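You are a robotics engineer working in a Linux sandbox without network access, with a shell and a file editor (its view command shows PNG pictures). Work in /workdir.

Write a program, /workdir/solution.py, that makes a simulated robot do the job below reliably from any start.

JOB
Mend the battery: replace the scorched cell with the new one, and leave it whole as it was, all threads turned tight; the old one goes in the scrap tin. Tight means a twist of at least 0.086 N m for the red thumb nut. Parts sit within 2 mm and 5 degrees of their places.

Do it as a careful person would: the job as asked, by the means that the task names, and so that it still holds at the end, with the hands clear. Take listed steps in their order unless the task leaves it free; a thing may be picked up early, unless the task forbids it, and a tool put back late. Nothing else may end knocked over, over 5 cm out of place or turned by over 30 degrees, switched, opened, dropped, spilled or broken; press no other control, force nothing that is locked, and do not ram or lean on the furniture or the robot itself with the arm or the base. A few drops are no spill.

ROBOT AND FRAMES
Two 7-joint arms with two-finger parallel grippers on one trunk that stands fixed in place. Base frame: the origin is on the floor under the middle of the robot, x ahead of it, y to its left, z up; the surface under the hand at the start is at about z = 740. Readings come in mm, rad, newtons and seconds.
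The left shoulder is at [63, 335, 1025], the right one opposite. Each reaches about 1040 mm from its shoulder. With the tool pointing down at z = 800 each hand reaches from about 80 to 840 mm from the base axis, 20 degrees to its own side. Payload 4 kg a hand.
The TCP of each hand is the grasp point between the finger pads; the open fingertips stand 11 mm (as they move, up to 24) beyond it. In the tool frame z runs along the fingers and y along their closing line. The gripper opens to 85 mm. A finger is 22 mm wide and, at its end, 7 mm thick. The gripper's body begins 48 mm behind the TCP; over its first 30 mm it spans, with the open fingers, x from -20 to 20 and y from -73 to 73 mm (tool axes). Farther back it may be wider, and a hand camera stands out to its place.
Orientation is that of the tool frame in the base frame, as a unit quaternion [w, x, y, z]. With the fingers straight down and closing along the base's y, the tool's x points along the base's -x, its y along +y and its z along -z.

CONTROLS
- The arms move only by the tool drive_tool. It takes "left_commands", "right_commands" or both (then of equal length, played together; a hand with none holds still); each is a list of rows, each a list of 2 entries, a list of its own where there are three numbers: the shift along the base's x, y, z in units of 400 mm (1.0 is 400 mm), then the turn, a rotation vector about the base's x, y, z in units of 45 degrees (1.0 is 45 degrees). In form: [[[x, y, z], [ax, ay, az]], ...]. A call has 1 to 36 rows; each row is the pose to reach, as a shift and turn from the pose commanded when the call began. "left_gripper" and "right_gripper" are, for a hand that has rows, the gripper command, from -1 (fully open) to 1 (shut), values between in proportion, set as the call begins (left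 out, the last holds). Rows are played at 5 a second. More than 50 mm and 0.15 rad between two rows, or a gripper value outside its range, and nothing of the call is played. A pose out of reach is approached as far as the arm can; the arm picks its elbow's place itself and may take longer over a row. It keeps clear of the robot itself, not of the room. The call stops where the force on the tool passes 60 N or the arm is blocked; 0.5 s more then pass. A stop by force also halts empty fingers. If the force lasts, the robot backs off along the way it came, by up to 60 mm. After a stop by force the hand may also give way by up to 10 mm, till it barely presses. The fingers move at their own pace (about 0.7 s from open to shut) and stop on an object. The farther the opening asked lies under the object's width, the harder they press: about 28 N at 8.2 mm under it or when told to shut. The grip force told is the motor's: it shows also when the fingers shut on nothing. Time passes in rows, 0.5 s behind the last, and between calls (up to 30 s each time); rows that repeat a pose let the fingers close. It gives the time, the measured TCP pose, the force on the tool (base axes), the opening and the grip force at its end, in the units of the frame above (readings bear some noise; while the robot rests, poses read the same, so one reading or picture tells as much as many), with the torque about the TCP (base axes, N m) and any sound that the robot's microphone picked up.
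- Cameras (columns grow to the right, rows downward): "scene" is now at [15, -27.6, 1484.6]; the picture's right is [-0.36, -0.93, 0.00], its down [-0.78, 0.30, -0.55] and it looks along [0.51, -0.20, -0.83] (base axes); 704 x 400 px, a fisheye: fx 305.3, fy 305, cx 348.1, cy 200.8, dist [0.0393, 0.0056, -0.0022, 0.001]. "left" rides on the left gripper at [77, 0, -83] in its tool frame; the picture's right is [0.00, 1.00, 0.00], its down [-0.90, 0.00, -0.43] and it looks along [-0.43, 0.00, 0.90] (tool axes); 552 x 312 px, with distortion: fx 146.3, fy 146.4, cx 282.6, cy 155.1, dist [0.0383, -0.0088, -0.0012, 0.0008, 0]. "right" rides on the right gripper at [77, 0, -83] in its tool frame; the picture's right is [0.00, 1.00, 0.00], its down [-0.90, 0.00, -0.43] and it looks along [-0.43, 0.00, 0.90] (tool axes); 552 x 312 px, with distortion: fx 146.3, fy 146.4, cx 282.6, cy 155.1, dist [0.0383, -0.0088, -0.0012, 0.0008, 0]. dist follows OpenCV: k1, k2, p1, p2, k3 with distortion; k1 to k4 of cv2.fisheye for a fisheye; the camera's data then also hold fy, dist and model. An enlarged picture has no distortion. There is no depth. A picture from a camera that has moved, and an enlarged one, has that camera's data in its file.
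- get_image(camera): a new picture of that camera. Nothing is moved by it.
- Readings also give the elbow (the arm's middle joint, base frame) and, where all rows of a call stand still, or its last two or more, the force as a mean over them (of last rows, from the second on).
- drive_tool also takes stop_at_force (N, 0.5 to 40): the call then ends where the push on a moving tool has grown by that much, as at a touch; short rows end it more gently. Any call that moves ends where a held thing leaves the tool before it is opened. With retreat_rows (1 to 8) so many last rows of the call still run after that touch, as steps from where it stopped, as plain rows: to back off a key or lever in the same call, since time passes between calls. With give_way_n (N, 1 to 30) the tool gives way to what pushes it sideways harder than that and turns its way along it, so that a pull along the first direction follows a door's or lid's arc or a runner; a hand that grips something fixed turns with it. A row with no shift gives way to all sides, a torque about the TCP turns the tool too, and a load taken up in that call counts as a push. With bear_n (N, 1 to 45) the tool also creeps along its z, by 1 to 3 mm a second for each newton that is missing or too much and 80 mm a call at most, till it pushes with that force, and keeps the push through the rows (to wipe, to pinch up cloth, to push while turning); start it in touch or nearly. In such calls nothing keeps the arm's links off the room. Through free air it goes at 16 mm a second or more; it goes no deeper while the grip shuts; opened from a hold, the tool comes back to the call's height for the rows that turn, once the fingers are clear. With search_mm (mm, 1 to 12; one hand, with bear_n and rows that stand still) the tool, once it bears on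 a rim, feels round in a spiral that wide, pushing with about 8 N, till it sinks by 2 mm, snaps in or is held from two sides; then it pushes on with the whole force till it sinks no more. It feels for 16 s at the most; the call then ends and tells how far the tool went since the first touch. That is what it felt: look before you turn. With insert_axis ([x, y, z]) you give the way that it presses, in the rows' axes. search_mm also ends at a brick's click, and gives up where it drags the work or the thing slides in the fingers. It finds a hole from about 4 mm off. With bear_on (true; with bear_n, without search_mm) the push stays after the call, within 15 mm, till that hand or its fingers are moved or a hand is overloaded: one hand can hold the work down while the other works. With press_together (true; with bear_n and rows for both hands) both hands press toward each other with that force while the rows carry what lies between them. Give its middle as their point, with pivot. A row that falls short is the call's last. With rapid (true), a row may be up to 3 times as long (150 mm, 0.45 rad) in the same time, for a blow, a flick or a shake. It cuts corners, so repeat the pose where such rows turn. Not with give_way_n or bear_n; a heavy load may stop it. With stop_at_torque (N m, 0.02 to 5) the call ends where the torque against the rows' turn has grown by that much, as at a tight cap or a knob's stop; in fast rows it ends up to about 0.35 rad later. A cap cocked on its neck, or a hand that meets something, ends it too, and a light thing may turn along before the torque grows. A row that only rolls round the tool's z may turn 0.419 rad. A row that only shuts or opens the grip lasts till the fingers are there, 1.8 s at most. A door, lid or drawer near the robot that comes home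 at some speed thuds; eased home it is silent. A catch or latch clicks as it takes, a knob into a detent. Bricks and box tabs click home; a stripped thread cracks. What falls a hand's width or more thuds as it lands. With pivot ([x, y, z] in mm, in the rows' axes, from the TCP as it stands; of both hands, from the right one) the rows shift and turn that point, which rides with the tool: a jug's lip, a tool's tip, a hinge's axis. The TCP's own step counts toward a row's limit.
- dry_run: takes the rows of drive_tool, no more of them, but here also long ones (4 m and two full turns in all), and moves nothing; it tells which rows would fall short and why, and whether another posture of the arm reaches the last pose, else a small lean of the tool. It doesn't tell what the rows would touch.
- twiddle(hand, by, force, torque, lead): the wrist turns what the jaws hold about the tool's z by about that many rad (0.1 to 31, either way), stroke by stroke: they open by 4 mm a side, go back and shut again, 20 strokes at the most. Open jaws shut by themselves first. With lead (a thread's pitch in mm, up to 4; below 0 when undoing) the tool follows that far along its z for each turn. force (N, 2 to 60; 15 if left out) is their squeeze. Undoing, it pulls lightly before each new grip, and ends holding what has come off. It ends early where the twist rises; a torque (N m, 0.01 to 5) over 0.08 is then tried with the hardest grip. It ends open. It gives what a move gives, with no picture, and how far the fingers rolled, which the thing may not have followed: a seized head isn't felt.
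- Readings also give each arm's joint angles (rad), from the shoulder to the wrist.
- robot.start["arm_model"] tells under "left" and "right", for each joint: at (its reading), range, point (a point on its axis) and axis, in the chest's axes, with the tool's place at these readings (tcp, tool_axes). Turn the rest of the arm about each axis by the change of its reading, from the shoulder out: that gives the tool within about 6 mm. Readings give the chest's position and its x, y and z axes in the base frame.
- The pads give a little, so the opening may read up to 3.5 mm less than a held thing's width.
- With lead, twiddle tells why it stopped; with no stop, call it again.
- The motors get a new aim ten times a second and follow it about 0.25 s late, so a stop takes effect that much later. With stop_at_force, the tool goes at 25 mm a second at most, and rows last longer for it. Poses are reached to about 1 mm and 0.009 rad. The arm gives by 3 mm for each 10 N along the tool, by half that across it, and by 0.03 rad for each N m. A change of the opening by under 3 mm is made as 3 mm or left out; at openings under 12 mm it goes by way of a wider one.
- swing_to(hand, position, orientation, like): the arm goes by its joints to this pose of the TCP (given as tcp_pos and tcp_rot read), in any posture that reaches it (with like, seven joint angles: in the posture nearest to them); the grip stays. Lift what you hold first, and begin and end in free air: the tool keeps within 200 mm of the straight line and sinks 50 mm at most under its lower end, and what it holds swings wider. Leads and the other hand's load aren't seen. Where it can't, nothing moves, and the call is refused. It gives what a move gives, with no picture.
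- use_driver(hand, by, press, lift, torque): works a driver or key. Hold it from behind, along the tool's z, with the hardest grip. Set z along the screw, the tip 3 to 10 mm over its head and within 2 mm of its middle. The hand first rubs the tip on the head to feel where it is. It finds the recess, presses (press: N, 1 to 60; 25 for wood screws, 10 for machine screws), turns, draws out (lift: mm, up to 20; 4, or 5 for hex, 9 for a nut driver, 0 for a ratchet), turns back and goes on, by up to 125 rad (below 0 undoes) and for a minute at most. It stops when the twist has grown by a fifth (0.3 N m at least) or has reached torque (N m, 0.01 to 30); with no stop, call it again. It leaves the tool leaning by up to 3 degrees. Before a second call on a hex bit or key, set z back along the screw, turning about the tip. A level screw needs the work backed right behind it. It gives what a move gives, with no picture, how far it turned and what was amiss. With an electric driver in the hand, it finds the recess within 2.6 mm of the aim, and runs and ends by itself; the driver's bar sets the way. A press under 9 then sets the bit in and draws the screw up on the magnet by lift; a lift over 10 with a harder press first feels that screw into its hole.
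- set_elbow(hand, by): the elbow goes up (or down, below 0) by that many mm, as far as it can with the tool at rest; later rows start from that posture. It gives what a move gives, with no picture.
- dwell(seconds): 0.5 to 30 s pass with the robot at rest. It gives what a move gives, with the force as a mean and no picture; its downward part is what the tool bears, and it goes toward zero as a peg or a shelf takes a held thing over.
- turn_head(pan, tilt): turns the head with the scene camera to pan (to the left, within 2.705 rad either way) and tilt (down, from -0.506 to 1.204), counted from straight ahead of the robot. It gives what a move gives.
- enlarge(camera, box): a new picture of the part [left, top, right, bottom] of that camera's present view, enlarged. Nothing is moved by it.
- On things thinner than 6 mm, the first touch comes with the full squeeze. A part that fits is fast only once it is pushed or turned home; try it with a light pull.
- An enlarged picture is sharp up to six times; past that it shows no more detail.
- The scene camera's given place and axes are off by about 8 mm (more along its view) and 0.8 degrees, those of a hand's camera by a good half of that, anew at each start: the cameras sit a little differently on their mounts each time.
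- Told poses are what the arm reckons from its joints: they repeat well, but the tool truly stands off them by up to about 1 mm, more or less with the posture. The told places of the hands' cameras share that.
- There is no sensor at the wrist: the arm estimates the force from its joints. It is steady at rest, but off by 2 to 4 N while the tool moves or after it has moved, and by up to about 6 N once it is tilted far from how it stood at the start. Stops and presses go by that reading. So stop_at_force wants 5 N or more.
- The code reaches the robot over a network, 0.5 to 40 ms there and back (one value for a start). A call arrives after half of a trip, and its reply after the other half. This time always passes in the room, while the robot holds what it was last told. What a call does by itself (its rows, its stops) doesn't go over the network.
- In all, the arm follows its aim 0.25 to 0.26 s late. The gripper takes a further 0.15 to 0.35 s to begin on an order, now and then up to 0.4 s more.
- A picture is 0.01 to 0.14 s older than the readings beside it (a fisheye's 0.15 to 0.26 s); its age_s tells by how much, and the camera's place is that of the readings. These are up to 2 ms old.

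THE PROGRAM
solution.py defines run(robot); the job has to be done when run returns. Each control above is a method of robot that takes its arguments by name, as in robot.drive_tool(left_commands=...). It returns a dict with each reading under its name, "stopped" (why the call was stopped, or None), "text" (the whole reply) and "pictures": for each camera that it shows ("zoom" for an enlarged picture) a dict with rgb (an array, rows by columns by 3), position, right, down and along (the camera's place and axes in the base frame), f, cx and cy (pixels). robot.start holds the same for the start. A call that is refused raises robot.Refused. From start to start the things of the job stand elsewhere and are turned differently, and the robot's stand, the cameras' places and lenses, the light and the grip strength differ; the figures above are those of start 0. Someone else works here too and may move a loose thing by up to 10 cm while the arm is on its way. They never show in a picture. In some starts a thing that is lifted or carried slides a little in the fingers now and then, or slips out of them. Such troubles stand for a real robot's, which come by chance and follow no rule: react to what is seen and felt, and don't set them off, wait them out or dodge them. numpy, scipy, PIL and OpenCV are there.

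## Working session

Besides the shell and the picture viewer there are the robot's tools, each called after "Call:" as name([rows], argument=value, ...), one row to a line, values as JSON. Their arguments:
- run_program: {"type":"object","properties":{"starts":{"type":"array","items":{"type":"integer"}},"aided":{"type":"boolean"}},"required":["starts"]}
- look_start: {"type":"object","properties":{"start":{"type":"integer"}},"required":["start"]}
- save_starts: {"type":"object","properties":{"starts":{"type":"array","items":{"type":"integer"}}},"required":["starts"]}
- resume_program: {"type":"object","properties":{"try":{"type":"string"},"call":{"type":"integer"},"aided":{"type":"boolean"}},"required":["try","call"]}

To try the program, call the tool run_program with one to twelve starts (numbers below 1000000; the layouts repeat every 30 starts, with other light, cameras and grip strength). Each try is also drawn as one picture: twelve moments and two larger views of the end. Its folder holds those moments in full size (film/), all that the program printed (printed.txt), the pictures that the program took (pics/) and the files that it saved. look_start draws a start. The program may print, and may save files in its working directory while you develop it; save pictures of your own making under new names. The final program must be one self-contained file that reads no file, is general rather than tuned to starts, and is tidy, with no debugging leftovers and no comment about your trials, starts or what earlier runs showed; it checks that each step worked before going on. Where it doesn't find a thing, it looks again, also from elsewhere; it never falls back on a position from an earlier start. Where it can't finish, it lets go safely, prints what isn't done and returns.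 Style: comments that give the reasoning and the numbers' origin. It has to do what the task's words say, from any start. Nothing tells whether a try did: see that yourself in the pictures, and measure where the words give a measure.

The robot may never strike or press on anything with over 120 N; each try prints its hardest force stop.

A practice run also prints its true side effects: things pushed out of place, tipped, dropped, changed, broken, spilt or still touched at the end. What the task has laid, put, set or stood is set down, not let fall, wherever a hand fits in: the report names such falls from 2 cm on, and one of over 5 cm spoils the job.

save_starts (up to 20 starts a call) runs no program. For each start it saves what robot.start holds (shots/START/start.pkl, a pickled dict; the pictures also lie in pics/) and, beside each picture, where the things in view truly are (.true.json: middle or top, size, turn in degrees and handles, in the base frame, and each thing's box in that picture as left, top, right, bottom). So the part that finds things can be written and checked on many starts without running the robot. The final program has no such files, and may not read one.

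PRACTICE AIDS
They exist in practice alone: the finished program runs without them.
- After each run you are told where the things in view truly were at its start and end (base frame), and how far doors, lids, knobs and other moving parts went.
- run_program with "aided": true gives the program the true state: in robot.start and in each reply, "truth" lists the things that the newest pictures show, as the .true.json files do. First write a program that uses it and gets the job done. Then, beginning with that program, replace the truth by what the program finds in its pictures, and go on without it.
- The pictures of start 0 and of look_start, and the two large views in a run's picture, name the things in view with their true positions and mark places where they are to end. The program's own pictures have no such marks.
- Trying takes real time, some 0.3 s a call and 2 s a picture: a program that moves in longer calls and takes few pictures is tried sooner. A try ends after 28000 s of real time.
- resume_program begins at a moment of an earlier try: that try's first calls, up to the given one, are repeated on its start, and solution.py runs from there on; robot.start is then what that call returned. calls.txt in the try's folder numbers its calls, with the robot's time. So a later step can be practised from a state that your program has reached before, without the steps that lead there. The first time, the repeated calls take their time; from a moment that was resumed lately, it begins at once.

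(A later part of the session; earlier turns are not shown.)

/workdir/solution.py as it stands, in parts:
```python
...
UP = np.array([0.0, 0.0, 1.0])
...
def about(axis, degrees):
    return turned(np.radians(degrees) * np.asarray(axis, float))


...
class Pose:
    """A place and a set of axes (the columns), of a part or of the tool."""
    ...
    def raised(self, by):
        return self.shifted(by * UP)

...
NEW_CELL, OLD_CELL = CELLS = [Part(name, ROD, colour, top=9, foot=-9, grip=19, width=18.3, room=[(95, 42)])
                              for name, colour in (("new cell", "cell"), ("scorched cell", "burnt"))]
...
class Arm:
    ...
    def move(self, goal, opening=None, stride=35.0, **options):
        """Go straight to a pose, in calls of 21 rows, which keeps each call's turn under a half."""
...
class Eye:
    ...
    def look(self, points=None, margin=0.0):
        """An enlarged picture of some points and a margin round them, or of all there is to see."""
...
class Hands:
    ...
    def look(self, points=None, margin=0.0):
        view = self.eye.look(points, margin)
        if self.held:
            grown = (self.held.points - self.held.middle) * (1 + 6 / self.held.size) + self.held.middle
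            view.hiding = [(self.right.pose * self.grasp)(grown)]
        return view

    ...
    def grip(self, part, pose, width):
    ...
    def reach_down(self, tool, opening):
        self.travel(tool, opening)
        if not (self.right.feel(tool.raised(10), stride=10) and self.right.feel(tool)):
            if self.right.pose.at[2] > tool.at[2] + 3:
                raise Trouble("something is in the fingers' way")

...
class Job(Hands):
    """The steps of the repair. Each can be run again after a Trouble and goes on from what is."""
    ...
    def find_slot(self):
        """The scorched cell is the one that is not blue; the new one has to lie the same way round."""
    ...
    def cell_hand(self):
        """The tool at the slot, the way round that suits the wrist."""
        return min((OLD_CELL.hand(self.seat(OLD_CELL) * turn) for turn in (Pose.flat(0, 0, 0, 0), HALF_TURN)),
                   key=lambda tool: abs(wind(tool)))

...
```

```bash
cd /workdir && cat src/f_steps.py
```

```text
# ---------------------------------------------------------------- the job

LEANING = (0.76, 0.82, -0.19, 1.68, 1.04, -0.38, -0.57)     # the left arm's posture at the case, elbow up
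MISSES = ((0, 0), (0, 0), (1, 0), (-1, 0), (0, 1), (0, -1))         # offsets for a part that won't go over a stud
THREAD = 2200       # degrees from a tight nut to a free one: 4.9 of thread at a pitch of 0.8


class Job(Hands):
    """The steps of the repair. Each can be run again after a Trouble and goes on from what is."""

    def __init__(self, robot):
        super().__init__(robot)
        self.slot = None            # pose of the scorched cell in the case
        self.undone = dict.fromkeys(NUTS, 0)        # how far each nut is turned from tight
        self.bracing = None         # the left hand's way back, while it holds the case
        self.rest_joints = self.left.joints
        self.attempt = 0            # at the present step; later attempts try other ways

    def seat(self, part):
        """Where a part belongs in the battery."""
        case = self.things[CASE]
        if part in CELLS:
            return case * self.slot
        if part in NUTS:
            height = LID_TOP_Z - BOARD_Z + PITCH * np.clip(self.undone[part], 0, THREAD) / 360
            return case * Pose.flat(STUDS[NUTS.index(part)], 0, height, 0)
        return case.raised((RIM_Z if part is LID else BAR_Z) - BOARD_Z)

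    def begin(self):
        """Find the closed case, and learn from it how the camera truly sits on the hand."""
        self.left.go(LEFT_REST)
        self.rest_joints = self.left.joints
        self.right.go(hand_down(450, -450, 1020, self.right.pose.yaw))
        self.survey()
        for guess in self.bench.search(LID, RIM_Z, {})[:1 + self.attempt]:
            views = []
            for z, yaw in ((930, 90), (845, 180), (845, 90), (845, 0)):
                self.right.go(hand_down(*guess.at[:2], z, yaw))
                self.mind_elbow()
                views.append(self.look(guess(LID.points), 30))
                if len(views) == 1:
                    guess, quality = fit(LID, guess, views, FLAT, 14)
                    if quality < 0.2:
                        break
            else:
                mount, lid, error = fit_mount(views, guess)
                if error < 0.3 and min(agreement(LID, lid, [view]) for view in views) > 0.4:
                    self.eye.mount = mount
                    self.things[CASE] = lid.raised(BOARD_Z - RIM_Z)
                    return
        raise Trouble("the closed case was not found")

    # ------------------------------------------------ nuts

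    def sweep(self, nut):
        """The range of the wrist for a stroke: up to a half turn, in which the camera stays clear."""
        heights = self.bench.heights({})
        clear = {angle for angle in range(-150, 161, 10)
                 if headroom(heights, wound(nut, LID_TOP_Z + NUTS[0].grip, angle), 30) > 0}
        for span in (180, 150, 120, 90, 60, 30):
            for low in sorted(clear, key=lambda angle: abs(angle + span / 2 + 20)):
                if clear.issuperset(range(low, low + span + 1, 10)):
                    return low, low + span
        raise Trouble("there is no room to turn the nut")

    def saw_on_stud(self, part, pose):
        """Shift the case to where a nut or its stud was seen."""
        self.things[CASE] = self.things[CASE].shifted((pose.at - self.seat(part).at) * [1, 1, 0])

    def centre_on(self, part, angle, home):
        """Set the open fingers round a nut on its stud. Off its middle they drag the loose case a
        little with each stroke, so they are set a trifle toward where it stood at first (`home`)."""
        nut = self.seat(part)
        tool = wound(nut, nut.at[2] + part.grip, angle)
        if apart(tool, self.right.pose) > 4 or self.right.pose.at[2] > tool.at[2] + 4:
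            self.reach_down(tool, 32)
        else:
            if self.right.opening < 28:
                self.right.fingers(32)
            if abs(self.right.turn_to(tool)) > 5:
                self.right.roll(self.right.turn_to(tool))
        nut, quality = fit(part, nut, [self.eye.look(nut(part.points), 8)], ROUND, 4)
        if quality < 0.4 or apart(nut, tool) > 5:
            raise Trouble(f"the {part.name} is not between the fingers")
        self.saw_on_stud(part, nut)
        self.right.move(wound(nut.shifted(np.clip(0.1 * (home.at - nut.at), -0.5, 0.5)), tool.at[2], angle))

    def undo(self, part, degrees):
        """Undo a nut by strokes of the wrist, that far from tight. Ends with the fingers shut on it."""
        home = self.seat(part)
        low, high = self.sweep(home)
        while self.undone[part] < degrees:
            self.centre_on(part, low, home)
            self.right.fingers(12)
            if abs(self.right.opening - part.width) > 3:
                raise Trouble(f"the fingers did not close on the {part.name}")
            self.right.roll(high - low, PITCH * (high - low) / 360)
            self.undone[part] += high - low

    def thread_holds(self, part):
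        """Lift the gripped nut by 7. If its thread holds, the lid comes along, and is set down again."""
        start, around = self.right.pose, self.seat(part)(box((-45, 45), (-45, 45), (0,)))
        lid, before = fit(LID, self.seat(LID), [self.look(around)], FLAT, 4)
        self.right.move(start.raised(7), stride=1.5)
        holds = agreement(LID, lid, [self.look(around)]) < 0.6 * before
        if holds:
            self.right.feel(start)
        return holds

    def unscrew(self, part):
        """Turn a nut off its stud and lift it."""
        nut = self.inspect(part, self.seat(part))
        if not nut:
            raise Trouble(f"the {part.name} is not on its stud")
        self.saw_on_stud(part, nut)
        for _ in range(8):
            self.undo(part, max(THREAD, self.undone[part]) + 100)
            self.grip(part, self.seat(part), part.width)
            if not self.thread_holds(part):
                self.fitted.discard(part)
                return self.rise()
            self.let_go()
        raise Trouble(f"the {part.name} does not come off")

    def start_nut(self, part):
        """Set a nut on its stud and catch the thread; it is let go only once that holds."""
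        self.pick_up(part)
        for miss in MISSES:
            self.find(CASE)
            self.undone[part] = THREAD
            low, high = self.sweep(self.seat(part))
            self.travel(wound(self.seat(part), SAFE_Z, high))
            self.check_grasp()
            # The lid has play on the studs, so the stud itself is the mark.
            stud = Pose.flat(*self.seat(part).at[:2], STUD_Z, 0)
            stud, quality = fit(STUD, stud, [self.look(stud(STUD.points), 8)], ROUND, 3)
            if quality > 0.5:
                self.saw_on_stud(part, stud)
            nut = Pose.flat(*self.seat(part).at + [*miss, 0], (self.right.pose * self.grasp).yaw)
            if abs(self.lower(nut, approach=4)) < 3.5:
                self.right.roll(low - high, -1.0)
                if self.thread_holds(part):
                    self.undone[part] -= high - low
                    self.let_go()
                    self.fitted.add(part)
                    return
        raise Trouble(f"the {part.name} does not catch its thread")

    def screw_on(self, part):
        if part in self.fitted:
            self.find(CASE)
        else:
            self.start_nut(part)
        self.tighten(part)

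    def tighten(self, part):
        """Twiddle till the twist holds twice. 0.13 and 0.16 N m are well over the 0.086 asked for,
        and under the 0.2 at which the loose case would turn along."""
        home = self.seat(part)
        low, high = self.sweep(home)
        tight = False
        for _ in range(int(self.undone[part] / (high - low)) + 6):
            self.centre_on(part, high, home)
            self.right.call("twiddle", by=0.3 if tight else float(np.radians(high - low - 5)),
                            lead=PITCH, torque=0.16 if tight else 0.13)
            if "rose to the torque" not in self.right.stopped:
                tight = False
                self.undone[part] -= high - low
            elif tight:
                return self.rise()
            else:
                tight, self.undone[part] = True, 0
        raise Trouble(f"the {part.name} does not get tight")

    # ------------------------------------------------ lid and bar

    def take_off(self, part):
        """Take a nut, the lid or the bar off the case and park it on the board."""
        if part not in self.fitted | self.astray:
            return
        self.survey()
        self.find(CASE)
        place = self.parking(part)
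        if part in self.astray:
            self.pick_up(part)
        elif part in NUTS:
            self.unscrew(part)
        else:
            self.pick(part, self.seat(part))
        self.put_down(place)

    def put_on(self, part):
        """Lower the bar or the lid over the studs; only with both in their holes does it get down."""
        if part in self.fitted:
            return
        self.pick_up(part)
        for miss in MISSES:
            self.find(CASE)
            seat = self.seat(part)
            self.travel(part.hand(seat))
            self.check_grasp()
            if abs(self.lower(seat * Pose.flat(*miss, 0, 0), approach=STUD_Z + 3 - seat.at[2])) < 3:
                self.let_go()
                self.fitted.add(part)
                return self.rise()
        raise Trouble(f"the {part.name} does not go over the studs")

    # ------------------------------------------------ cells

    def find_slot(self):
        """The scorched cell is the one that is not blue; the new one has to lie the same way round."""
        case, view = self.find(CASE), self.close_views[0]
        slots = [Pose.flat(along, 0, CELL_Z - BOARD_Z, 90) for along in SLOTS]
        blue = [colours(view.along_top(case * slot, -18, 18))["blue"].mean() for slot in slots]
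        if np.sum(np.array(blue) > 0.4) != len(SLOTS) - 1:
            raise Trouble("it is not plain which cell is scorched")
        self.slot = case.inverse() * view.red_end_first(case * slots[np.argmin(blue)])

    def brace(self):
        """The clips hold a cell harder than the case weighs, so the left hand bears on both rims,
        near the case's left end. It leans far out, to leave the room above to the right hand."""
        case = self.things[CASE]
        heights = self.bench.heights({})
        tip = case([min(-50, self.slot.at[0] - 32), 0, RIM_Z - BOARD_Z])
        holds = []
        for skew in (15, 0, -15):
            for lean in (55, 45):
                opening = 2 * (40.5 / np.cos(np.radians(skew)) - 3.7)       # finger middles over the rims
                axes = hand_down(0, 0, 0, case.yaw + 180 + skew).axes @ about([0, 1, 0], lean)
                tool = Pose(tip + axes @ [11, 0, -tip_reach(opening)], axes)
                # The left arm reaches best from 115 degrees.
                cost = abs(case.yaw + 180 + skew - 115) + 2 * (55 - lean) - 10 * min(headroom(heights, tool, opening) - 5, 0)
                holds.append((cost, len(holds), tool, opening))
        for _, _, tool, opening in sorted(holds):
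            try:
                self.left.swing(tool.shifted(40 * UP - 60 * tool.axes[:, 2]), like=LEANING)
                break
            except self.left.robot.Refused:
                continue
        else:
            raise Trouble("the left hand cannot get to the case")
        self.bracing = self.left.pose
        self.left.go(tool.raised(12), opening)
        if self.left.feel(tool.raised(-12)) or abs(self.left.pose.at[2] - tool.at[2]) > 5:
            raise Trouble("the left hand did not find the case's rim")
        self.left.move(self.left.pose.raised(-8))       # the arm gives, and so bears on with about 9 N

    def unbrace(self):
        if self.bracing:
            self.left.move(self.left.pose.raised(24))
            self.left.move(self.bracing.raised(30))
            self.left.swing(LEFT_REST, like=self.rest_joints)
            self.bracing = None

    def lies_in_tin(self):
        """Whether the scorched cell's red cap shows inside the tin."""
        tin = self.find(TIN)
        rgb, seen = from_above(self.close_views, BOARD_Z + 15)
        inside = seen & (outside_by(GRID, tin, TIN.size - 8) == 0)
        return np.sum(colours(rgb)["red"] & inside) * CELL_MM ** 2 > 40      # the cap shows 10 by 18

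    def scrap_old_cell(self):
        if OLD_CELL in self.fitted:
            self.find(TIN)
            self.find_slot()
            self.travel(Pose([*self.seat(OLD_CELL).at[:2], SAFE_Z + 25], self.cell_hand().axes), 27)
            self.brace()
            self.pick(OLD_CELL, self.seat(OLD_CELL), self.cell_hand())
            self.unbrace()
        elif self.lies_in_tin():
            return
        else:
            self.pick_up(OLD_CELL, self.attempt - 1)
        tin, heights = self.find(TIN), self.bench.heights({})
        place = max((tin * Pose.flat(0, 0, 4 - OLD_CELL.foot, turn) for turn in (0, 180)),      # its floor is 4 up
                    key=lambda pose: 10 * min(headroom(heights, pose * self.grasp.inverse(), 27), 0)
                    - abs(wind(pose * self.grasp.inverse())) / 100)
        if self.lower(place, approach=8) > 15:      # on the rim it would be 18; less is a slide in the fingers
            raise Trouble("the scorched cell did not get to the tin's floor")
        self.let_go()
        self.things[OLD_CELL] = place
        if not self.lies_in_tin():
            raise Trouble("the scorched cell is not in the tin")

    def cell_hand(self):
        """The tool at the slot, the way round that suits the wrist."""
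        return min((OLD_CELL.hand(self.seat(OLD_CELL) * turn) for turn in (Pose.flat(0, 0, 0, 0), HALF_TURN)),
                   key=lambda tool: abs(wind(tool)))

    def fit_new_cell(self):
        if NEW_CELL not in self.fitted:
            self.survey()
            self.pick_up(NEW_CELL, self.attempt)
            if abs(self.grasp.axes[0, 0]) < 0.9 or abs(self.grasp.at[0]) > 8 \
                    or abs(wind(self.seat(NEW_CELL) * self.grasp.inverse())) > 150:
                self.put_down(self.parking(NEW_CELL, self.grasp))       # this grip would not do in the case
                self.pick_up(NEW_CELL)
            self.check_grasp()          # here, since its red cap hardly shows against the orange case
            self.travel(self.seat(NEW_CELL) * self.grasp.inverse())
            self.find(CASE)
            # The clips snap at 10 N. On the case's wall it would be 27 too high; less may be a slide.
            if not -4 < self.lower(self.seat(NEW_CELL), approach=22, guard=22) < 15:
                raise Trouble("the new cell does not go into its clips")
            self.let_go()
            self.fitted.add(NEW_CELL)
        # Press it home at both clips with the shut fingertips, which also tells its height.
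        self.rise()
        for along in (-14, 14):
            tool = self.cell_hand().shifted(along * self.seat(NEW_CELL).axes[:, 0])
            tool.at[2] = CELL_Z + NEW_CELL.top + tip_reach(0)
            self.right.go(tool.raised(16), 0)
            if self.right.feel(tool.raised(-14), guard=18) or abs(self.right.pose.at[2] - tool.at[2]) > 2.5:
                raise Trouble("the new cell does not sit in its clips")
            self.right.go(tool.raised(16))

    # ------------------------------------------------ when a step goes wrong, and the end

    def free_hands(self):
        """Set down what is held, or note where it fell, and take both hands off the work."""
        if self.held and not self.right.holds:
            pose = self.right.pose * self.grasp
            self.things[self.held] = Pose.flat(*pose.at[:2], self.bench.ground(pose) - self.held.foot, pose.yaw)
            self.astray.add(self.held)
            self.held = self.grasp = None
        if self.held in self.fitted:
            self.let_go()
        if not self.held and self.right.pose.at[2] < SAFE_Z - 3:
            self.right.fingers(max(self.right.opening, 27))
        self.rise()
        self.unbrace()
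        if self.held:
            self.put_down(self.parking(self.held, self.grasp))

    def finish(self):
        self.travel(hand_down(*self.bench.board.at[:2], 1020, 90), 85)

    def steps(self):
        return ([("find the battery", self.begin)]
                + [(f"take off the {part.name}", partial(self.take_off, part)) for part in (*NUTS, LID, BAR)]
                + [("put the scorched cell in the tin", self.scrap_old_cell), ("fit the new cell", self.fit_new_cell)]
                + [(f"put on the {part.name}", partial(self.put_on, part)) for part in (BAR, LID)]
                + [(f"screw on the {part.name}", partial(self.screw_on, part)) for part in NUTS]
                + [("take the hands clear", self.finish)])


def run(robot):
    job = Job(robot)
    steps = job.steps()
    for number, (name, step) in enumerate(steps):
        for job.attempt in range(ATTEMPTS + 1):
            try:
                if job.attempt:
                    job.free_hands()
                if job.attempt < ATTEMPTS:
                    step()
                    break
            except (Trouble, robot.Refused) as trouble:
                print(f"{name}: {trouble}")
        else:
            print("Not done:", "; ".join(name for name, _ in steps[number:]))
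            return
    print("The battery is mended.")
```

```bash
cd /workdir && cat dev/wrap.py dev/build.py dev/rep.py dev/tr.sh dev/ed.py; ls; ls tries 2>/dev/null | tail -30
```

```text
# ================================================================ development logging only
import pickle as _pk, time as _time, traceback as _tb
np.set_printoptions(precision=1, suppress=True, linewidth=200)
_LOG = open('log.txt', 'w', buffering=1)
def _log(*a): print(*a, file=_LOG)
_S = dict(n=RESUME['call'] if RESUME else 0, truth={}, fits=[], t=0, seen={})
_ALL = {p.name: p for p in (BOARD, CASE, STUD, TIN, LID, BAR, *NUTS, *CELLS)}
_TRUE = {'case': 'battery case', 'lid': 'battery case lid', 'clamp bar': 'white clamp bar', 'scrap tin': 'scrap tin', 'new cell': 'cell',
         'scorched cell': 'scorched cell', 'left nut': 'red thumb nut', 'right nut': 'red thumb nut', 'board': 'green kit board'}
def _P(p): return '%.1f %.1f %.1f y%.1f t%.1f' % (*p.at, p.yaw, p.tilt)
class _Proxy:
    def __init__(s, r): s._r = r; s.start = r.start; s.Refused = r.Refused
    def __getattr__(s, name):
        def call(**kw):
            _S['n'] += 1
            try: r = getattr(s._r, name)(**kw)
            except s.Refused as e:
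                _log('!!!! REFUSED', _S['n'], name, e); _S['n'] -= 1; raise
            if r.get('truth'):
                _S['truth'] = [t for t in r['truth'] if 'centre' in t and t['name'] in _TRUE.values()]
                _log('     T', '; '.join('%s %d %d %d y%d t%d' % (t['name'].split()[-1] if t['name'] != 'scorched cell' else 'old', *t['centre'], t['yaw'], t['tilt']) for t in _S['truth'] if 'board' not in t['name']))
            if 'right_tcp_pos' in r:
                h = kw.get('hand') or ('left' if 'left_commands' in kw else 'right')
                p = Pose(r[h + '_tcp_pos'], Rotation.from_quat(np.roll(r[h + '_tcp_rot'], -1)).as_matrix())
                extra = [l[:110] for l in r['text'].split('\n') if not l.startswith(('left_', 'right_', 'chest', 'head', 'time', 'right joints', 'left joints', 'stopped'))]
                _S['t'] = r['time']
                _log('%4d' % _S['n'], '%.0fs' % r['time'], h[0], name[:5], _P(p), 'w%.1f' % r[h + '_grip_width'], 'F', np.array(r[h + '_wrist_force']), 'j7 %.0f' % np.degrees(r[h + '_joint angles'][6]),
                     'ey %.0f' % r[h + '_elbow'][1], 'g%s' % kw['stop_at_force'] if 'stop_at_force' in kw else '', ('STOP ' + r['stopped'].replace('the force on the tool changed by as much as was asked', 'force')[:100]) if r['stopped'] else '', extra or '')
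            return r
        return call
_look0 = Eye.look
def _look(self, *a, **k):
    v = _look0(self, *a, **k); v.call = _S['n']; v.mount0 = self.mount; return v
Eye.look = _look
_fit0 = fit
def fit(part, guess, views, slack, span):
    pose, q = _fit0(part, guess, views, slack, span)
    d = guess.inverse() * pose
    _log('     fit', part.name, [v.call for v in views], _P(pose), 'd', d.at, 'q%.2f' % q)
    _S['fits'].append(dict(part=part.name, guess=(guess.at, guess.axes), pose=(pose.at, pose.axes), q=q, slack=slack, span=span,
                           views=[(v.call, v.tool.at, v.tool.axes, v.opening, v.mount0, v.hiding) for v in views]))
    return pose, q
_fm0 = fit_mount
def fit_mount(views, lid):
    m, l, e = _fm0(views, lid); _log('     mount', m[:3], np.degrees(m[3:]), _P(l), 'err %.2f' % e, ['%.2f' % agreement(LID, l, [v]) for v in views]); return m, l, e
def _trace(cls, name):
    f = getattr(cls, name)
    def g(self, *a, **k):
        _log('  >', name, *[x.name if isinstance(x, Part) else _P(x) if isinstance(x, Pose) else x for x in a])
        try: r = f(self, *a, **k)
        except Trouble as e:
            if not hasattr(e, 'told'): e.told = 1; _log('!!!! TROUBLE', _S['n'], name, e)
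            raise
        if r is not None: _log('  <', name, _P(r) if isinstance(r, Pose) else r)
        if name == 'lower': _log('     off', (self.right.pose * self.grasp).at - a[0].at)
        if name == 'check_grasp': _log('     grasp', self.grasp.at, np.degrees(Rotation.from_matrix(self.grasp.axes @ np.diag([1, -1, -1.])).as_rotvec()))
        return r
    setattr(cls, name, g)
for _n in 'survey find check_grasp pick lower parking put_down'.split(): _trace(Hands, _n)
for _n in 'sweep undo unscrew thread_holds start_nut tighten find_slot brace unbrace lies_in_tin free_hands'.split(): _trace(Job, _n)
_steps0 = Job.steps
def _steps(self):
    out = []
    for i, (name, step) in enumerate(_steps0(self)):
        def g(i=i, name=name, step=step):
            attempt = self.attempt
            _log('====', i, name, 'attempt', attempt, 'call', _S['n'], 't', _S['t'])
            if not attempt:
                L = lambda p: (p.at.tolist(), p.axes.tolist())
                _pk.dump(dict(step=i, call=_S['n'], things={p.name: L(q) for p, q in self.things.items()}, fitted=[p.name for p in self.fitted],
                              slot=self.slot and L(self.slot), mount=self.eye.mount.tolist()), open('state%d.pkl' % i, 'wb'))
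            try: step()
            except Trouble as e:
                if not hasattr(e, 'told'): _log('!!!! TROUBLE', _S['n'], name, e)
                raise
            finally: _pk.dump(_S['fits'], open('fits.pkl', 'wb'))
        out.append((name, g))
    if RESUME:
        self.things = {_ALL[n]: Pose(*q) for n, q in RESUME['things'].items()}; self.fitted = {_ALL[n] for n in RESUME['fitted']}
        self.slot = RESUME['slot'] and Pose(*RESUME['slot']); self.eye.mount = np.array(RESUME['mount']); self.survey()
        out = out[RESUME['step']:]
    return out[:UNTIL]
Job.steps = _steps
_run0 = run
def run(robot):
    try: _run0(_Proxy(robot))
    except Exception:
        _log(_tb.format_exc()); raise
import sys, glob, pickle
# build.py [clean | dev [until] | resume RUN STEP [count]]
src=''.join(open(f).read().rstrip('\n')+'\n\n' for f in sorted(glob.glob('/workdir/src/*.py'))).rstrip('\n')+'\n'
mode=sys.argv[1]
if mode!='clean':
    res,until=None,99
    if mode=='dev' and len(sys.argv)>2: until=int(sys.argv[2])
    if mode=='resume':
        res=pickle.load(open(f'/workdir/runs/{sys.argv[2]}/state{sys.argv[3]}.pkl','rb')); print('call',res['call'])
        if len(sys.argv)>4: until=int(sys.argv[4])
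    src+=f'\nRESUME={res!r}\nUNTIL={until}\n'+open('/workdir/dev/wrap.py').read()
open('/workdir/solution.py','w').write(src); compile(src,'s','exec')
import pickle, sys, time, glob, json, re, os
for _f in sorted(glob.glob('/workdir/src/[a-c]_*.py')): exec(open(_f).read())
np.set_printoptions(precision=2,suppress=True,linewidth=200)
ALL={p.name:p for p in (BOARD,CASE,STUD,TIN,LID,BAR,*NUTS,*CELLS)}
_M={}
def picfile(run,call):
    if run not in _M:
        calls=[int(l.split()[0]) for l in open(f'/workdir/runs/{run}/calls.txt') if l.split() and l.split()[-1] in('enlarge','get_image')]
        files=sorted((f for f in glob.glob(f'/workdir/runs/{run}/pics/*.png') if not os.path.basename(f).startswith('000')),key=lambda f:int(os.path.basename(f).split('_')[0]))
        _M[run]=dict(zip(calls[::-1],files[::-1]))
    return _M[run][call]
def view(run,rec):
    call,at,axes,opening,mount,hiding=rec
    f=picfile(run,call); p=json.load(open(f[:-3]+'json')); p['rgb']=cv2.imread(f)[:,:,::-1]
    v=View(p,Pose(at,axes),opening,mount); v.hiding=hiding; v.call=call; return v
def fits(pattern,part,test=lambda d:True):
    for f in sorted(glob.glob(f'/workdir/runs/{pattern}/fits.pkl')):
        run=f.split('/')[-2]
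        for d in pickle.load(open(f,'rb')):
            if part in d['part'] and test(d):
                yield dict(d,run=run,part=ALL[d['part']],guess=Pose(*d['guess']),pose=Pose(*d['pose']),views=[view(run,r) for r in d['views']])
def draw(v,items,text='',margin=1.5):
    im=v.rgb[:,:,::-1].clip(0,255).astype(np.uint8).copy()
    m=v.open_part(margin); cs,_=cv2.findContours((m<.5).astype(np.uint8),cv2.RETR_LIST,cv2.CHAIN_APPROX_NONE); cv2.drawContours(im,cs,-1,(255,0,255),1)
    for part,pose in items:
        e=find_edges(v,part,pose,1.2,margin)
        for u in v.project(outline(v,pose(part.points))[0]): cv2.circle(im,tuple(int(a) for a in u.round()),1,(255,255,0),-1)
        for u in e[2]: cv2.circle(im,tuple(int(a) for a in u.round()),1,(0,255,255),-1)
    cv2.putText(im,text,(3,16),cv2.FONT_HERSHEY_SIMPLEX,0.55,(0,255,255),1)
    return im
def mont(ims,cols,scale=1,out='/workdir/v/a.png'):
    ims=[cv2.resize(cv2.resize(i,(552,312)),None,fx=scale,fy=scale,interpolation=cv2.INTER_AREA) for i in ims]
    while len(ims)%cols: ims.append(np.zeros_like(ims[0]))
    cv2.imwrite(out,np.vstack([np.hstack(ims[i:i+cols]) for i in range(0,len(ims),cols)]))
def show(F,cols=3,scale=0.85):
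    mont([draw(d['views'][0],[(d['part'],d['pose'])],'%s %d q%.2f'%(d['run'],d['views'][0].call,d['q'])) for d in F],cols,scale)
_T={}
def truth(run,call,name,near=None):
    """latest truth entry logged up to the picture's call"""
    if run not in _T:
        rows=[];T=None;n=0
        for l in open(f'/workdir/runs/{run}/log.txt'):
            if l.startswith('     T '): rows.append([None,[e.split() for e in l[7:].strip().split('; ') if e]])
            m=re.match(r' *(\d+) \d+s ',l) or re.match(r' +fit .*?\[(?:\d+, )*(\d+)\]',l)
            if m:
                for r in rows[::-1]:
                    if r[0] is not None: break
                    r[0]=int(m.group(1))
        _T[run]=rows
    best=None
    for n,es in _T[run]:
        if n is None or n>call: break
        c=[np.array([float(e[1]),float(e[2]),float(e[3]),float(e[4][1:]),float(e[5][1:])]) for e in es if e[0]==name]
        if c: best=min(c,key=lambda a:0 if near is None else np.linalg.norm(a[:2]-near[:2]))
    return best
#!/bin/bash
# tr.sh run n-th-trouble before after   (T=regex keeps those truth entries)
f=/tmp/log_$1.txt
python3 - "$1" "$T" > $f <<'P'
import sys,re
last=None
for l in open(f'/workdir/runs/{sys.argv[1]}/log.txt'):
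    l=l.rstrip()
    if l.startswith('     T '):
        if not sys.argv[2]: continue
        e='; '.join(x for x in l[7:].split('; ') if re.match(sys.argv[2],x))
        if e and e!=last: print('     T',e)
        last=e; continue
    l=re.sub(r'stopped in row \d+ \(\w+ hand\): ','',l); l=re.sub(r'; the commanded pose[^\[]*','',l); l=re.sub(r'\["left joints allow.*','',l); l=l.replace(' drive ',' ')
    print(re.sub(r' +',' ',l))
P
if [[ "$2" =~ ^[0-9]+$ ]]; then l=$(grep -n '!!!!' $f | sed -n "${2}p" | cut -d: -f1); else l=$(grep -n -- "$2" $f | sed -n "${N:-1}p" | cut -d: -f1); fi
sed -n "$((l>${3:-12}?l-${3:-12}:1)),$((l+${4:-0}))p" $f | cut -c1-${W:-150}
A,B,C,D,E,F,W='src/a_head.py','src/b_see.py','src/c_map.py','src/d_arm.py','src/e_job.py','src/f_steps.py','dev/wrap.py'
def sub(f,a,b,n=1):
    s=open(f).read(); assert s.count(a)>=1,(f,a); assert n==0 or s.count(a)==n,(f,a,s.count(a)); open(f,'w').write(s.replace(a,b))
def span(f,a,b,new):
    s=open(f).read(); i=s.index(a); j=s.index(b,i) if b else len(s); open(f,'w').write(s[:i]+new+s[j:])
dev
pics
runs
shots
solution.py
src
start0
v
```

```bash
cd /workdir && ls runs | tail -24; ls shots | wc -l; for r in $(ls runs | grep ^022); do echo "== $r"; grep '!!!!' runs/$r/log.txt | cut -c1-150; done
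```

```text
017_start23
017_start27
017_start5
017_start7
017_start8
018_start2
019_start2
019_start23
019_start27
019_start4
019_start7
019_start8
020_start7
021_start7
022_start0
022_start1
022_start10
022_start12
022_start13
022_start14
022_start23
022_start3
022_start32
022_start9
30
== 022_start0
!!!! TROUBLE 421 put on the lid the lid does not go over the studs
!!!! TROUBLE 502 put on the lid the lid does not go over the studs
!!!! TROUBLE 504 lower it slipped out of the fingers
!!!! TROUBLE 579 put on the lid the lid does not go over the studs
!!!! TROUBLE 661 put on the lid the lid does not go over the studs
== 022_start1
!!!! TROUBLE 456 pick the fingers did not close on the right nut
== 022_start10
!!!! TROUBLE 310 fit the new cell the new cell does not go into its clips
== 022_start12
!!!! TROUBLE 492 put on the lid the lid does not go over the studs
!!!! TROUBLE 574 put on the lid the lid does not go over the studs
!!!! TROUBLE 656 put on the lid the lid does not go over the studs
!!!! TROUBLE 737 put on the lid the lid does not go over the studs
!!!! TROUBLE 819 put on the lid the lid does not go over the studs
== 022_start13
!!!! TROUBLE 317 fit the new cell the new cell does not sit in its clips
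!!!! TROUBLE 322 fit the new cell the new cell does not sit in its clips
!!!! TROUBLE 328 fit the new cell the new cell does not sit in its clips
!!!! TROUBLE 341 fit the new cell the new cell does not sit in its clips
!!!! TROUBLE 350 fit the new cell the new cell does not sit in its clips
== 022_start14
!!!! TROUBLE 290 brace the left hand did not find the case's rim
!!!! TROUBLE 319 put the scorched cell in the tin the scorched cell did not get to the tin's floor
!!!! TROUBLE 345 put the scorched cell in the tin the scorched cell did not get to the tin's floor
!!!! TROUBLE 371 put the scorched cell in the tin the scorched cell did not get to the tin's floor
!!!! TROUBLE 397 put the scorched cell in the tin the scorched cell did not get to the tin's floor
== 022_start23
!!!! REFUSED 264 swing_to it found no way there; nothing moved
!!!! REFUSED 264 swing_to it found no way there; nothing moved
!!!! REFUSED 264 swing_to it found no way there; nothing moved
!!!! REFUSED 264 swing_to it found no way there; nothing moved
!!!! TROUBLE 267 brace the left hand did not find the case's rim
!!!! REFUSED 276 swing_to it found no way there; nothing moved
!!!! REFUSED 276 swing_to it found no way there; nothing moved
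!!!! REFUSED 276 swing_to it found no way there; nothing moved
!!!! REFUSED 276 swing_to it found no way there; nothing moved
!!!! TROUBLE 280 brace the left hand did not find the case's rim
!!!! REFUSED 289 swing_to it found no way there; nothing moved
!!!! REFUSED 289 swing_to it found no way there; nothing moved
!!!! REFUSED 289 swing_to it found no way there; nothing moved
!!!! REFUSED 289 swing_to it found no way there; nothing moved
!!!! TROUBLE 291 brace the left hand did not arrive: out of reach
!!!! REFUSED 300 swing_to it found no way there; nothing moved
!!!! REFUSED 300 swing_to it found no way there; nothing moved
!!!! REFUSED 300 swing_to it found no way there; nothing moved
!!!! REFUSED 300 swing_to it found no way there; nothing moved
!!!! TROUBLE 303 brace the left hand did not find the case's rim
!!!! REFUSED 312 swing_to it found no way there; nothing moved
!!!! REFUSED 312 swing_to it found no way there; nothing moved
!!!! REFUSED 312 swing_to it found no way there; nothing moved
!!!! REFUSED 312 swing_to it found no way there; nothing moved
!!!! TROUBLE 315 brace the left hand did not find the case's rim
== 022_start3
!!!! TROUBLE 319 fit the new cell the new cell does not sit in its clips
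!!!! TROUBLE 324 fit the new cell the new cell does not sit in its clips
!!!! TROUBLE 329 fit the new cell the new cell does not sit in its clips
!!!! TROUBLE 334 fit the new cell the new cell does not sit in its clips
!!!! TROUBLE 339 fit the new cell the new cell does not sit in its clips
== 022_start32
!!!! TROUBLE 427 put on the clamp bar the clamp bar does not go over the studs
== 022_start9
```

```bash
cd /workdir && W=220 T='case' dev/tr.sh 022_start23 5 16 10; echo ------; W=220 T='case|lid' dev/tr.sh 022_start14 1 12 6
```

```text
 < find 438.5 -625.2 750.0 y-111.0 t0.0
 > find_slot
 > find case
 261 455s r 406.9 -423.2 856.3 y39.6 t0.1 w85.2 F [1.3 0.9 1.1] j7 -108 ey -323
 fit case [262] 406.7 -423.5 750.0 y-140.3 t0.0 d [ 0.2 -0.3 0. ] q0.99
 < find 406.7 -423.5 750.0 y-140.3 t0.0
 263 458s r 407.2 -423.7 880.7 y129.7 t0.1 w26.8 F [2.5 0.5 1. ] j7 -34 ey -370
 > brace
!!!! REFUSED 264 swing_to it found no way there; nothing moved
!!!! REFUSED 264 swing_to it found no way there; nothing moved
!!!! REFUSED 264 swing_to it found no way there; nothing moved
!!!! REFUSED 264 swing_to it found no way there; nothing moved
 264 473s l swing 476.8 -346.8 874.4 y54.7 t55.1 w85.2 F [1.8 3.1 1.1] j7 -91 ey 54
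 265 475s l 446.7 -386.0 812.7 y55.0 t55.0 w76.3 F [ 2.2 2.1 -0.6] j7 -92 ey 40
 266 477s l 446.4 -385.8 806.5 y55.0 t55.0 w76.3 F [0.4 0.9 0.5] j7 -92 ey 40 g9.0 ['left hand out of reach, approached as far as the arm can: row 4 (row 4: joint 4 at its end (1 is at the should']
 267 478s l 446.2 -385.8 825.0 y54.9 t54.8 w76.3 F [ 1.6 3.8 -0.1] j7 -92 ey 33
!!!! TROUBLE 267 brace the left hand did not find the case's rim
 > free_hands
 > unbrace
 268 479s l 446.7 -386.0 849.2 y54.9 t54.9 w76.3 F [ 1.4 1.9 -0.1] j7 -94 ey 35
 269 480s l 477.1 -346.0 904.5 y55.1 t55.1 w76.3 F [ 2. 3.6 -1.3] j7 -93 ey 50
 270 494s l swing 375.3 99.8 1059.7 y-0.1 t0.3 w76.3 F [-0.6 0. -0.6] j7 141 ey 299
==== 5 put the scorched cell in the tin attempt 1 call 270 t 494.3
 > find scrap tin
 271 497s r 438.1 -625.2 855.6 y68.8 t0.4 w40.0 F [1. 0.9 0.6] j7 -60 ey -442
 fit scrap tin [272] 438.5 -625.5 750.0 y-111.0 t0.0 d [0.3 0.1 0. ] q0.62
 < find 438.5 -625.5 750.0 y-111.0 t0.0
------
 > find case
 283 470s r 443.0 -516.9 856.0 y108.4 t0.5 w85.3 F [-1.2 1.6 0.6] j7 -48 ey -437
 fit case [284] 443.1 -516.7 750.0 y-71.5 t0.0 d [-0.1 -0.1 0. ] q0.55
 < find 443.1 -516.7 750.0 y-71.5 t0.0
 285 474s r 442.7 -516.8 880.8 y-161.5 t0.3 w27.5 F [0.6 1.9 0. ] j7 28 ey -487
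 > brace
 286 483s l swing 409.7 -417.1 875.2 y108.4 t55.0 w85.3 F [ 2.9 0.3 -0.7] j7 -26 ey 37
 287 484s l 424.8 -462.6 812.2 y108.5 t54.9 w74.5 F [2.9 0.2 0. ] j7 -25 ey 2
 288 487s l 426.4 -464.2 800.5 y108.9 t55.5 w63.7 F [4. 0.6 0.9] j7 -25 ey -6 g9.0 STOP force
     T case 442 -514 772 y-72 t0; lid 535 -487 786 y-71 t0
 289 490s l 426.3 -465.3 793.9 y108.5 t55.4 w75.6 F [ 5.1 -1.8 4.7] j7 -25 ey -6 g9.0
 290 491s l 425.9 -465.1 794.1 y108.5 t55.0 w75.3 F [ 5.9 -3. 1.1] j7 -25 ey -6
!!!! TROUBLE 290 brace the left hand did not find the case's rim
 > free_hands
 > unbrace
     T case 440 -512 772 y-72 t0; lid 535 -487 786 y-71 t0
 291 492s l 424.6 -463.0 817.2 y108.4 t54.9 w74.0 F [ 3.9 -0.7 -0.7] j7 -24 ey 4
 292 493s l 409.3 -417.6 905.2 y108.1 t55.0 w74.0 F [ 5. -0.9 -0.9] j7 -23 ey 55
 293 502s l swing 375.5 100.1 1060.4 y-0.2 t0.4 w74.0 F [ 1.3 -1.2 -0.7] j7 141 ey 300
```

```bash
cd /workdir && cat dev/lay.py; python3 dev/lay.py; cat dev/kin.py
```

```text
import json,glob,numpy as np
for s in range(30):
    T={}
    for f in glob.glob(f'shots/{s}/pics/*.true.json'):
        for t in json.load(open(f))['things']:
            if 'centre' in t: T[t['name']]=t
    if 'green kit board' not in T: print(s, 'no board', [(n,T[n]['centre'],T[n]['yaw']) for n in ('battery case','scrap tin','cell') if n in T]); continue
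    b=T['green kit board']; a=np.radians(b['yaw']+90); R=np.array([[np.cos(a),-np.sin(a)],[np.sin(a),np.cos(a)]])
    L=lambda n:'%5.0f %5.0f %4.0f'%(*((np.array(T[n]['centre'][:2])-b['centre'][:2])@R),T[n]['yaw']) if n in T else ' '*16
    print('%2d'%s,'board %4.0f %4.0f %4.0f'%(*b['centre'][:2],b['yaw']),'case',L('battery case'),'tin',L('scrap tin'),'cell',L('cell'),T.get('cell',{}).get('centre',[0,0,0])[2],'feed',L('label feeder'))
print(sorted(T))
0 no board [('battery case', [400.0, -468.0, 772.0], -85.0), ('cell', [535.0, -355.0, 759.0], 88.0)]
 1 board  424 -421 -102 case   -36    72  -77 tin    -8  -132  -42 cell   111    60 -144 759.0 feed    51   298  -90
 2 board  439 -479  -91 case   -22    73 -102 tin   -26  -139  -74 cell   133    75  -19 759.0 feed    92   291  -90
 3 board  522 -506  -92 case   -60    -6  -86 tin    64   -93  115 cell    -0   148 -127 759.0 feed                 
 4 board  438 -475  -92 case   -32   -83  -94 tin                  cell   -37    51 -161 759.0 feed                 
 5 board  423 -471  -94 case   -57    23  -78 tin    11  -137  -83 cell   123   141  -88 759.0 feed                 
6 no board [('battery case', [472.0, -565.0, 772.0], -82.0), ('cell', [518.0, -413.0, 759.0], -176.0)]
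 7 board  406 -416  -84 case   -37    -3  -76 tin    83   -34  -90 cell    95    90  -84 759.0 feed                 
 8 board  521 -494  -91 case   -52   -23  -81 tin   121    -7 -128 cell   146   160   74 759.0 feed                 
 9 board  474 -474  -91 case   -44    12  -96 tin   115   -48 -140 cell    25  -142  179 759.0 feed   107   286  -90
10 board  498 -467  -92 case   -58   -32  -66 tin                  cell    36   139   67 759.0 feed                 
11 board  472 -519  -95 case   -32   -58  -79 tin    96   -76 -174 cell   -17    79  126 759.0 feed                 
12 board  470 -532  -80 case   -36   -15 -105 tin     2   137  -76 cell   134    71   -3 759.0 feed                 
13 board  443 -437  -89 case   -49   -37  -53 tin   106     5   37 cell    40   116 -162 759.0 feed    98   295  -90
14 no board [('battery case', [443.0, -512.0, 772.0], -72.0), ('cell', [488.0, -325.0, 759.0], 8.0)]
15 no board [('battery case', [383.0, -532.0, 772.0], -80.0), ('cell', [514.0, -366.0, 759.0], 148.0)]
16 board  399 -512  -85 case   -36   -39  -81 tin   102   -99  -85 cell   133    47  164 759.0 feed                 
17 board  549 -499  -89 case   -55   -47  -81 tin   -65   136   32 cell    50   -41    2 759.0 feed                 
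18 board  479 -482  -93 case   -24   -27  -79 tin                  cell   170    94  141 754.0 feed    92   297  -90
19 board  449 -493  -81 case   -63   -13  -63 tin   133   -43 -117 cell    38   -73 -177 759.0 feed   183   278  -90
20 board  471 -451  -91 case   -41    43  -95 tin                  cell   -19  -151   34 759.0 feed                 
21 board  462 -467  -97 case   -23   -70  -82 tin   131     2 -147 cell   -51    60   72 759.0 feed    89   290  -90
22 board  477 -458  -93 case   -30    54  -56 tin   117    11  -95 cell   208   153   27 749.0 feed    95   273  -90
23 board  442 -509  -96 case   -40    77 -141 tin     9  -117 -111 cell   -76   -64  -43 759.0 feed                 
24 board  461 -469  -81 case   -23    61  -65 tin    17   -94  152 cell   129    11  163 759.0 feed                 
25 no board [('battery case', [400.0, -446.0, 772.0], -64.0), ('scrap tin', [527.0, -503.0, 761.0], -89.0), ('cell', [567.0, -313.0, 759.0], 6.0)]
26 board  432 -410  -93 case   -39    77  -86 tin    38  -102 -115 cell    61    49   79 759.0 feed    90   275  -90
27 board  498 -537  -94 case   -68    69 -105 tin   -27  -108  151 cell   173   106 -172 749.0 feed                 
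28 no board [('battery case', [425.0, -537.0, 772.0], -98.0), ('cell', [376.0, -397.0, 759.0], -51.0)]
29 board  431 -479  -85 case   -23   -51  -78 tin   101   -45  175 cell   135    85  176 759.0 feed   130   279  -90
['battery case', 'battery case lid', 'battery leaflet', 'cell', 'green kit board', 'label', 'label feeder', 'mailer back wall', 'mailer lid', 'mailer right back ear', 'mailer right lid wing', 'mailer tuck flap', 'red thumb nut', 'scrap tin']
class Kin:
    def __init__(s, m, chest):
        s.at=np.array(m['at']); s.pt=np.array(m['point'])+chest; s.ax=np.array(m['axis']); s.ax/=np.linalg.norm(s.ax,axis=1)[:,None]
        s.tcp=np.array(m['tcp'])+chest; s.R0=np.array(m['tool_axes']).T; s.lim=np.array(m['range'])
    def fk(s,q):
        R=np.eye(3); t=np.zeros(3); P=[];A=[]
        for i in range(7):
            P.append(R@s.pt[i]+t); A.append(R@s.ax[i])
            Ri=Rot.from_rotvec(s.ax[i]*(q[i]-s.at[i])).as_matrix()
            t=t+R@(s.pt[i]-Ri@s.pt[i]); R=R@Ri
        return R@s.tcp+t, R@s.R0, np.array(P), np.array(A)
    def ik(s,p,R,q0,q3=0.0,w5=0.0):
        from scipy.optimize import least_squares
        def f(q):
            t,Rt,P,A=s.fk(q)
            return np.r_[(p-t), 300*Rot.from_matrix(R@Rt.T).as_rotvec(), q[2]-q3, w5*q[4]]
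        r=least_squares(f,np.clip(q0,s.lim[:,0]+.01,s.lim[:,1]-.01),bounds=(s.lim[:,0],s.lim[:,1]))
        return r.x if np.abs(r.fun[:6]).max()<1 else None
def tilted(phi, tilt):
    h=np.array([np.cos(np.radians(phi)),np.sin(np.radians(phi)),0]); t=np.radians(tilt)
    z=-h*np.sin(t)-np.array([0,0,np.cos(t)]); xx=-h*np.cos(t)+np.array([0,0,np.sin(t)])
    return np.stack([xx,np.cross(z,xx),z],1)
def reach(w): return 11+np.sqrt(57.15**2-(w/2-5)**2)-43.1
```

```bash
cd /workdir && python3 dev/build.py resume 022_start23 5 1 && cat >> solution.py <<'E'

def _lever(self):
    self.find_slot()
    seat = self.seat(OLD_CELL); tool = self.cell_hand()
    self.reach_down(tool, 27)
    self.grip(OLD_CELL, seat, 18.3)
    start = self.right.pose
    self.right.move(start.raised(-2))
    self.look()
    pivot = seat([31, 0, -9])
    for a in (3, 6, 9, 12, 15, 18, 22, 26):
        R = about(seat.axes[:, 1], a)
        self.right.move(Pose(pivot + R @ (start.at - pivot) - 2 * UP, R @ start.axes))
        self.look()
    for i in range(4):
        self.right.move(self.right.pose.raised(4), stride=2)
        self.look()
Job.scrap_old_cell = _lever
E
tail -5 runs/022_start23/calls.txt; grep -n '====' runs/022_start23/log.txt | head
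```

```text
call 258
314 663.5 s drive_tool
315 664.4 s drive_tool
316 665.4 s drive_tool
317 666.5 s drive_tool
318 682.9 s swing_to
2:==== 0 find the battery attempt 0 call 1 t 0
29:==== 1 take off the left nut attempt 0 call 15 t 20.6
245:==== 2 take off the right nut attempt 0 call 116 t 200.8
463:==== 3 take off the lid attempt 0 call 218 t 386.2
513:==== 4 take off the clamp bar attempt 0 call 238 t 419.7
563:==== 5 put the scorched cell in the tin attempt 0 call 258 t 450.9
601:==== 5 put the scorched cell in the tin attempt 1 call 270 t 494.3
641:==== 5 put the scorched cell in the tin attempt 2 call 283 t 540.3
677:==== 5 put the scorched cell in the tin attempt 3 call 294 t 589.0
715:==== 5 put the scorched cell in the tin attempt 4 call 306 t 635.1
```

Call:
resume_program(try="022_start23", call=258, aided=true)

```text
start 23: the program ran to its end; ended at 482 s after 37 calls; force stops 0; side effects: pack cell worn is still touched; picture: runs/023_start23/film.png
truly, at the start (base frame, mm): battery case middle [410.0, -428.0, 772.0], turned -141.0 degrees; battery case lid middle [410.0, -428.0, 797.0], turned -141.0 degrees; cell middle [360.0, -565.0, 759.0], turned -43.0 degrees; red thumb nut middle [459.0, -389.0, 793.0], turned -141.0 degrees; red thumb nut middle [362.0, -467.0, 793.0], turned -141.0 degrees; scrap tin top [439.0, -626.0, 754.0], turned -111.0 degrees; scrap tin middle [439.0, -626.0, 761.0], turned -111.0 degrees; green kit board middle [442.0, -509.0, 748.0], turned -96.0 degrees; mailer back wall middle [513.0, 0.0, 741.0], turned to -0.0 degrees (shut 90.0, open 0.0); mailer lid middle [599.0, 0.0, 741.0], turned to -0.0 degrees (shut 90.0, open 0.0); mailer right back ear middle [512.0, -110.0, 741.0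], turned to 0.0 degrees (shut 90.0, open 0.0); mailer left back ear middle [512.0, 110.0, 741.0], turned to 0.0 degrees (shut 90.0, open 0.0); mailer left lid wing middle [600.0, 100.0, 741.0], turned to 0.0 degrees (shut 90.0, open 0.0); mailer right lid wing middle [600.0, -100.0, 741.0], turned to 0.0 degrees (shut 90.0, open 0.0); mailer middle [425.0, 0.0, 741.0], turned -90.0 degrees; label middle [525.0, -240.0, 816.0], turned -90.0 degrees
truly, at the end (base frame, mm): battery case middle [413.0, -432.0, 795.0], turned -140.0 degrees; white clamp bar middle [380.0, -608.0, 754.0], turned -125.0 degrees; battery case lid middle [500.0, -530.0, 764.0], turned -50.0 degrees; cell middle [439.0, -407.0, 789.0], turned -140.0 degrees; cell middle [362.0, -567.0, 759.0], turned -43.0 degrees; cell middle [384.0, -453.0, 789.0], turned -140.0 degrees; red thumb nut middle [352.0, -360.0, 756.0], turned 104.0 degrees; red thumb nut middle [330.0, -520.0, 756.0], turned 66.0 degrees; scorched cell middle [411.0, -431.0, 789.0], turned -140.0 degrees; scrap tin top [439.0, -626.0, 754.0], turned -111.0 degrees; green kit board middle [442.0, -509.0, 748.0], turned -96.0 degrees; microcontroller middle [425.0, -262.0, 748.0], turned -4.0 degrees; scrap tin middle [439.0, -626.0, 761.0], turned -111.0 degrees; label middle [525.0, -240.0, 816.0], turned -90.0 degrees; mailer right inner wall middle [425.0, -189.0, 741.0], turned to 0.0 degrees (shut 90.0, open 0.0); label feeder middle [586.0, -240.0, 777.0], turned -90.0 degrees
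truly, parts that move: mailer back wall turns from 90 (shut) to 0 (open) degrees: -0 at the start, -0 to -0 on the way, -0 at the end; mailer lid turns from 90 (shut) to 0 (open) degrees: -0 at the start, -0 to -0 on the way, -0 at the end; mailer right back ear turns from 90 (shut) to 0 (open) degrees: 0 at the start, 0 to 0 on the way, 0 at the end; mailer left back ear turns from 90 (shut) to 0 (open) degrees: 0 at the start, 0 to 0 on the way, 0 at the end; mailer left lid wing turns from 90 (shut) to 0 (open) degrees: 0 at the start, 0 to 0 on the way, 0 at the end; mailer right lid wing turns from 90 (shut) to 0 (open) degrees: 0 at the start, 0 to 0 on the way, 0 at the end; mailer left front ear turns from 90 (shut) to 0 (open) degrees: -0 at the start, -0 to -0 on the way, -0 at the end; mailer left outer wall turns from 90 (shut) to 0 (open) degrees: -0 at the start, -0 to -0 on the way, -0 at the end
The battery is mended.
```

```bash
cd /workdir && W=200 T='case|old' dev/tr.sh 023_start23 'find_slot' 0 60
```

```text
 > find_slot
 > find case
 264 458s r 405.8 -423.7 855.9 y39.8 t0.2 w85.2 F [1.2 0.3 0.4] j7 -111 ey -333
 fit case [265] 407.3 -423.5 750.0 y-140.2 t0.0 d [-0.3 -0. 0. ] q0.99
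 < find 407.3 -423.5 750.0 y-140.2 t0.0
 266 461s r 408.2 -423.5 856.3 y129.9 t0.4 w26.4 F [0.8 1.1 1.3] j7 -36 ey -384
 267 465s r 406.9 -422.8 793.7 y129.8 t0.3 w26.4 F [0.1 1.3 0.5] j7 -37 ey -395 g9.0
 268 466s r 408.2 -423.5 784.8 y129.8 t0.4 w26.4 F [1.4 2.1 1.9] j7 -37 ey -396 g9.0
 269 468s r 407.8 -424.3 783.9 y129.8 t0.4 w18.4 F [0.6 2.6 1.7] j7 -37 ey -397
 270 469s r 407.8 -424.3 783.9 y129.8 t0.4 w18.4 F [0. 2.4 4.3] j7 -37 ey -397
     T case 408 -424 773 y-140 t2; old 408 -424 766 y-140 t2
 272 470s r 408.6 -425.0 784.6 y129.9 t1.9 w18.4 F [-1.7 2.2 7.8] j7 -35 ey -409
     T case 408 -425 774 y-140 t3; old 408 -424 767 y-140 t3
 274 471s r 409.8 -426.2 784.8 y129.6 t5.9 w18.4 F [-0.6 2.6 8.8] j7 -33 ey -429
     T case 409 -426 775 y-140 t5; old 409 -425 768 y-140 t5
 276 472s r 410.8 -427.4 786.1 y129.7 t8.6 w18.4 F [-0.3 4.1 7.2] j7 -32 ey -438
     T case 410 -427 777 y-140 t8; old 409 -426 770 y-140 t9
 278 473s r 412.2 -429.2 787.7 y129.9 t11.8 w18.4 F [-0.4 3.2 8. ] j7 -29 ey -451
     T case 411 -428 778 y-140 t11; old 410 -427 772 y-140 t11
 280 474s r 413.2 -431.0 789.2 y130.0 t14.8 w18.4 F [0.4 4.9 6.1] j7 -28 ey -462
     T case 411 -429 780 y-140 t13; old 410 -428 773 y-140 t14
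 282 475s r 414.6 -432.1 790.4 y129.7 t17.4 w18.4 F [-0.9 4.2 6.2] j7 -27 ey -468
     T case 412 -430 781 y-140 t15; old 411 -429 775 y-140 t16
 284 476s r 416.2 -433.9 790.7 y129.9 t21.8 w18.4 F [-1.8 5.5 8.5] j7 -25 ey -482
     T case 413 -431 783 y-140 t19; old 412 -430 777 y-140 t19
 286 477s r 417.5 -436.1 792.2 y129.7 t25.5 w18.4 F [-1. 2.8 7.6] j7 -24 ey -495
     T case 413 -431 783 y-140 t19; old 412 -430 777 y-140 t20
     T case 414 -432 783 y-140 t19; old 412 -430 777 y-140 t20
 288 478s r 417.6 -436.3 792.4 y129.8 t25.7 w18.4 F [1.5 2.9 2. ] j7 -24 ey -495
     T case 412 -432 786 y-140 t19; old 411 -431 780 y-140 t20
 290 480s r 416.6 -437.0 795.6 y129.8 t25.8 w18.4 F [ 0.9 0.3 -3.9] j7 -24 ey -495
     T case 413 -432 792 y-140 t19; old 412 -431 786 y-140 t20
 292 481s r 417.2 -437.0 801.2 y129.8 t25.8 w18.4 F [ 0.1 2.3 -2.2] j7 -24 ey -493
     T case 413 -432 795 y-140 t19; old 411 -431 789 y-140 t20
 294 482s r 417.0 -436.5 805.0 y129.8 t25.8 w18.4 F [-0.9 2.2 -2.1] j7 -24 ey -492
```

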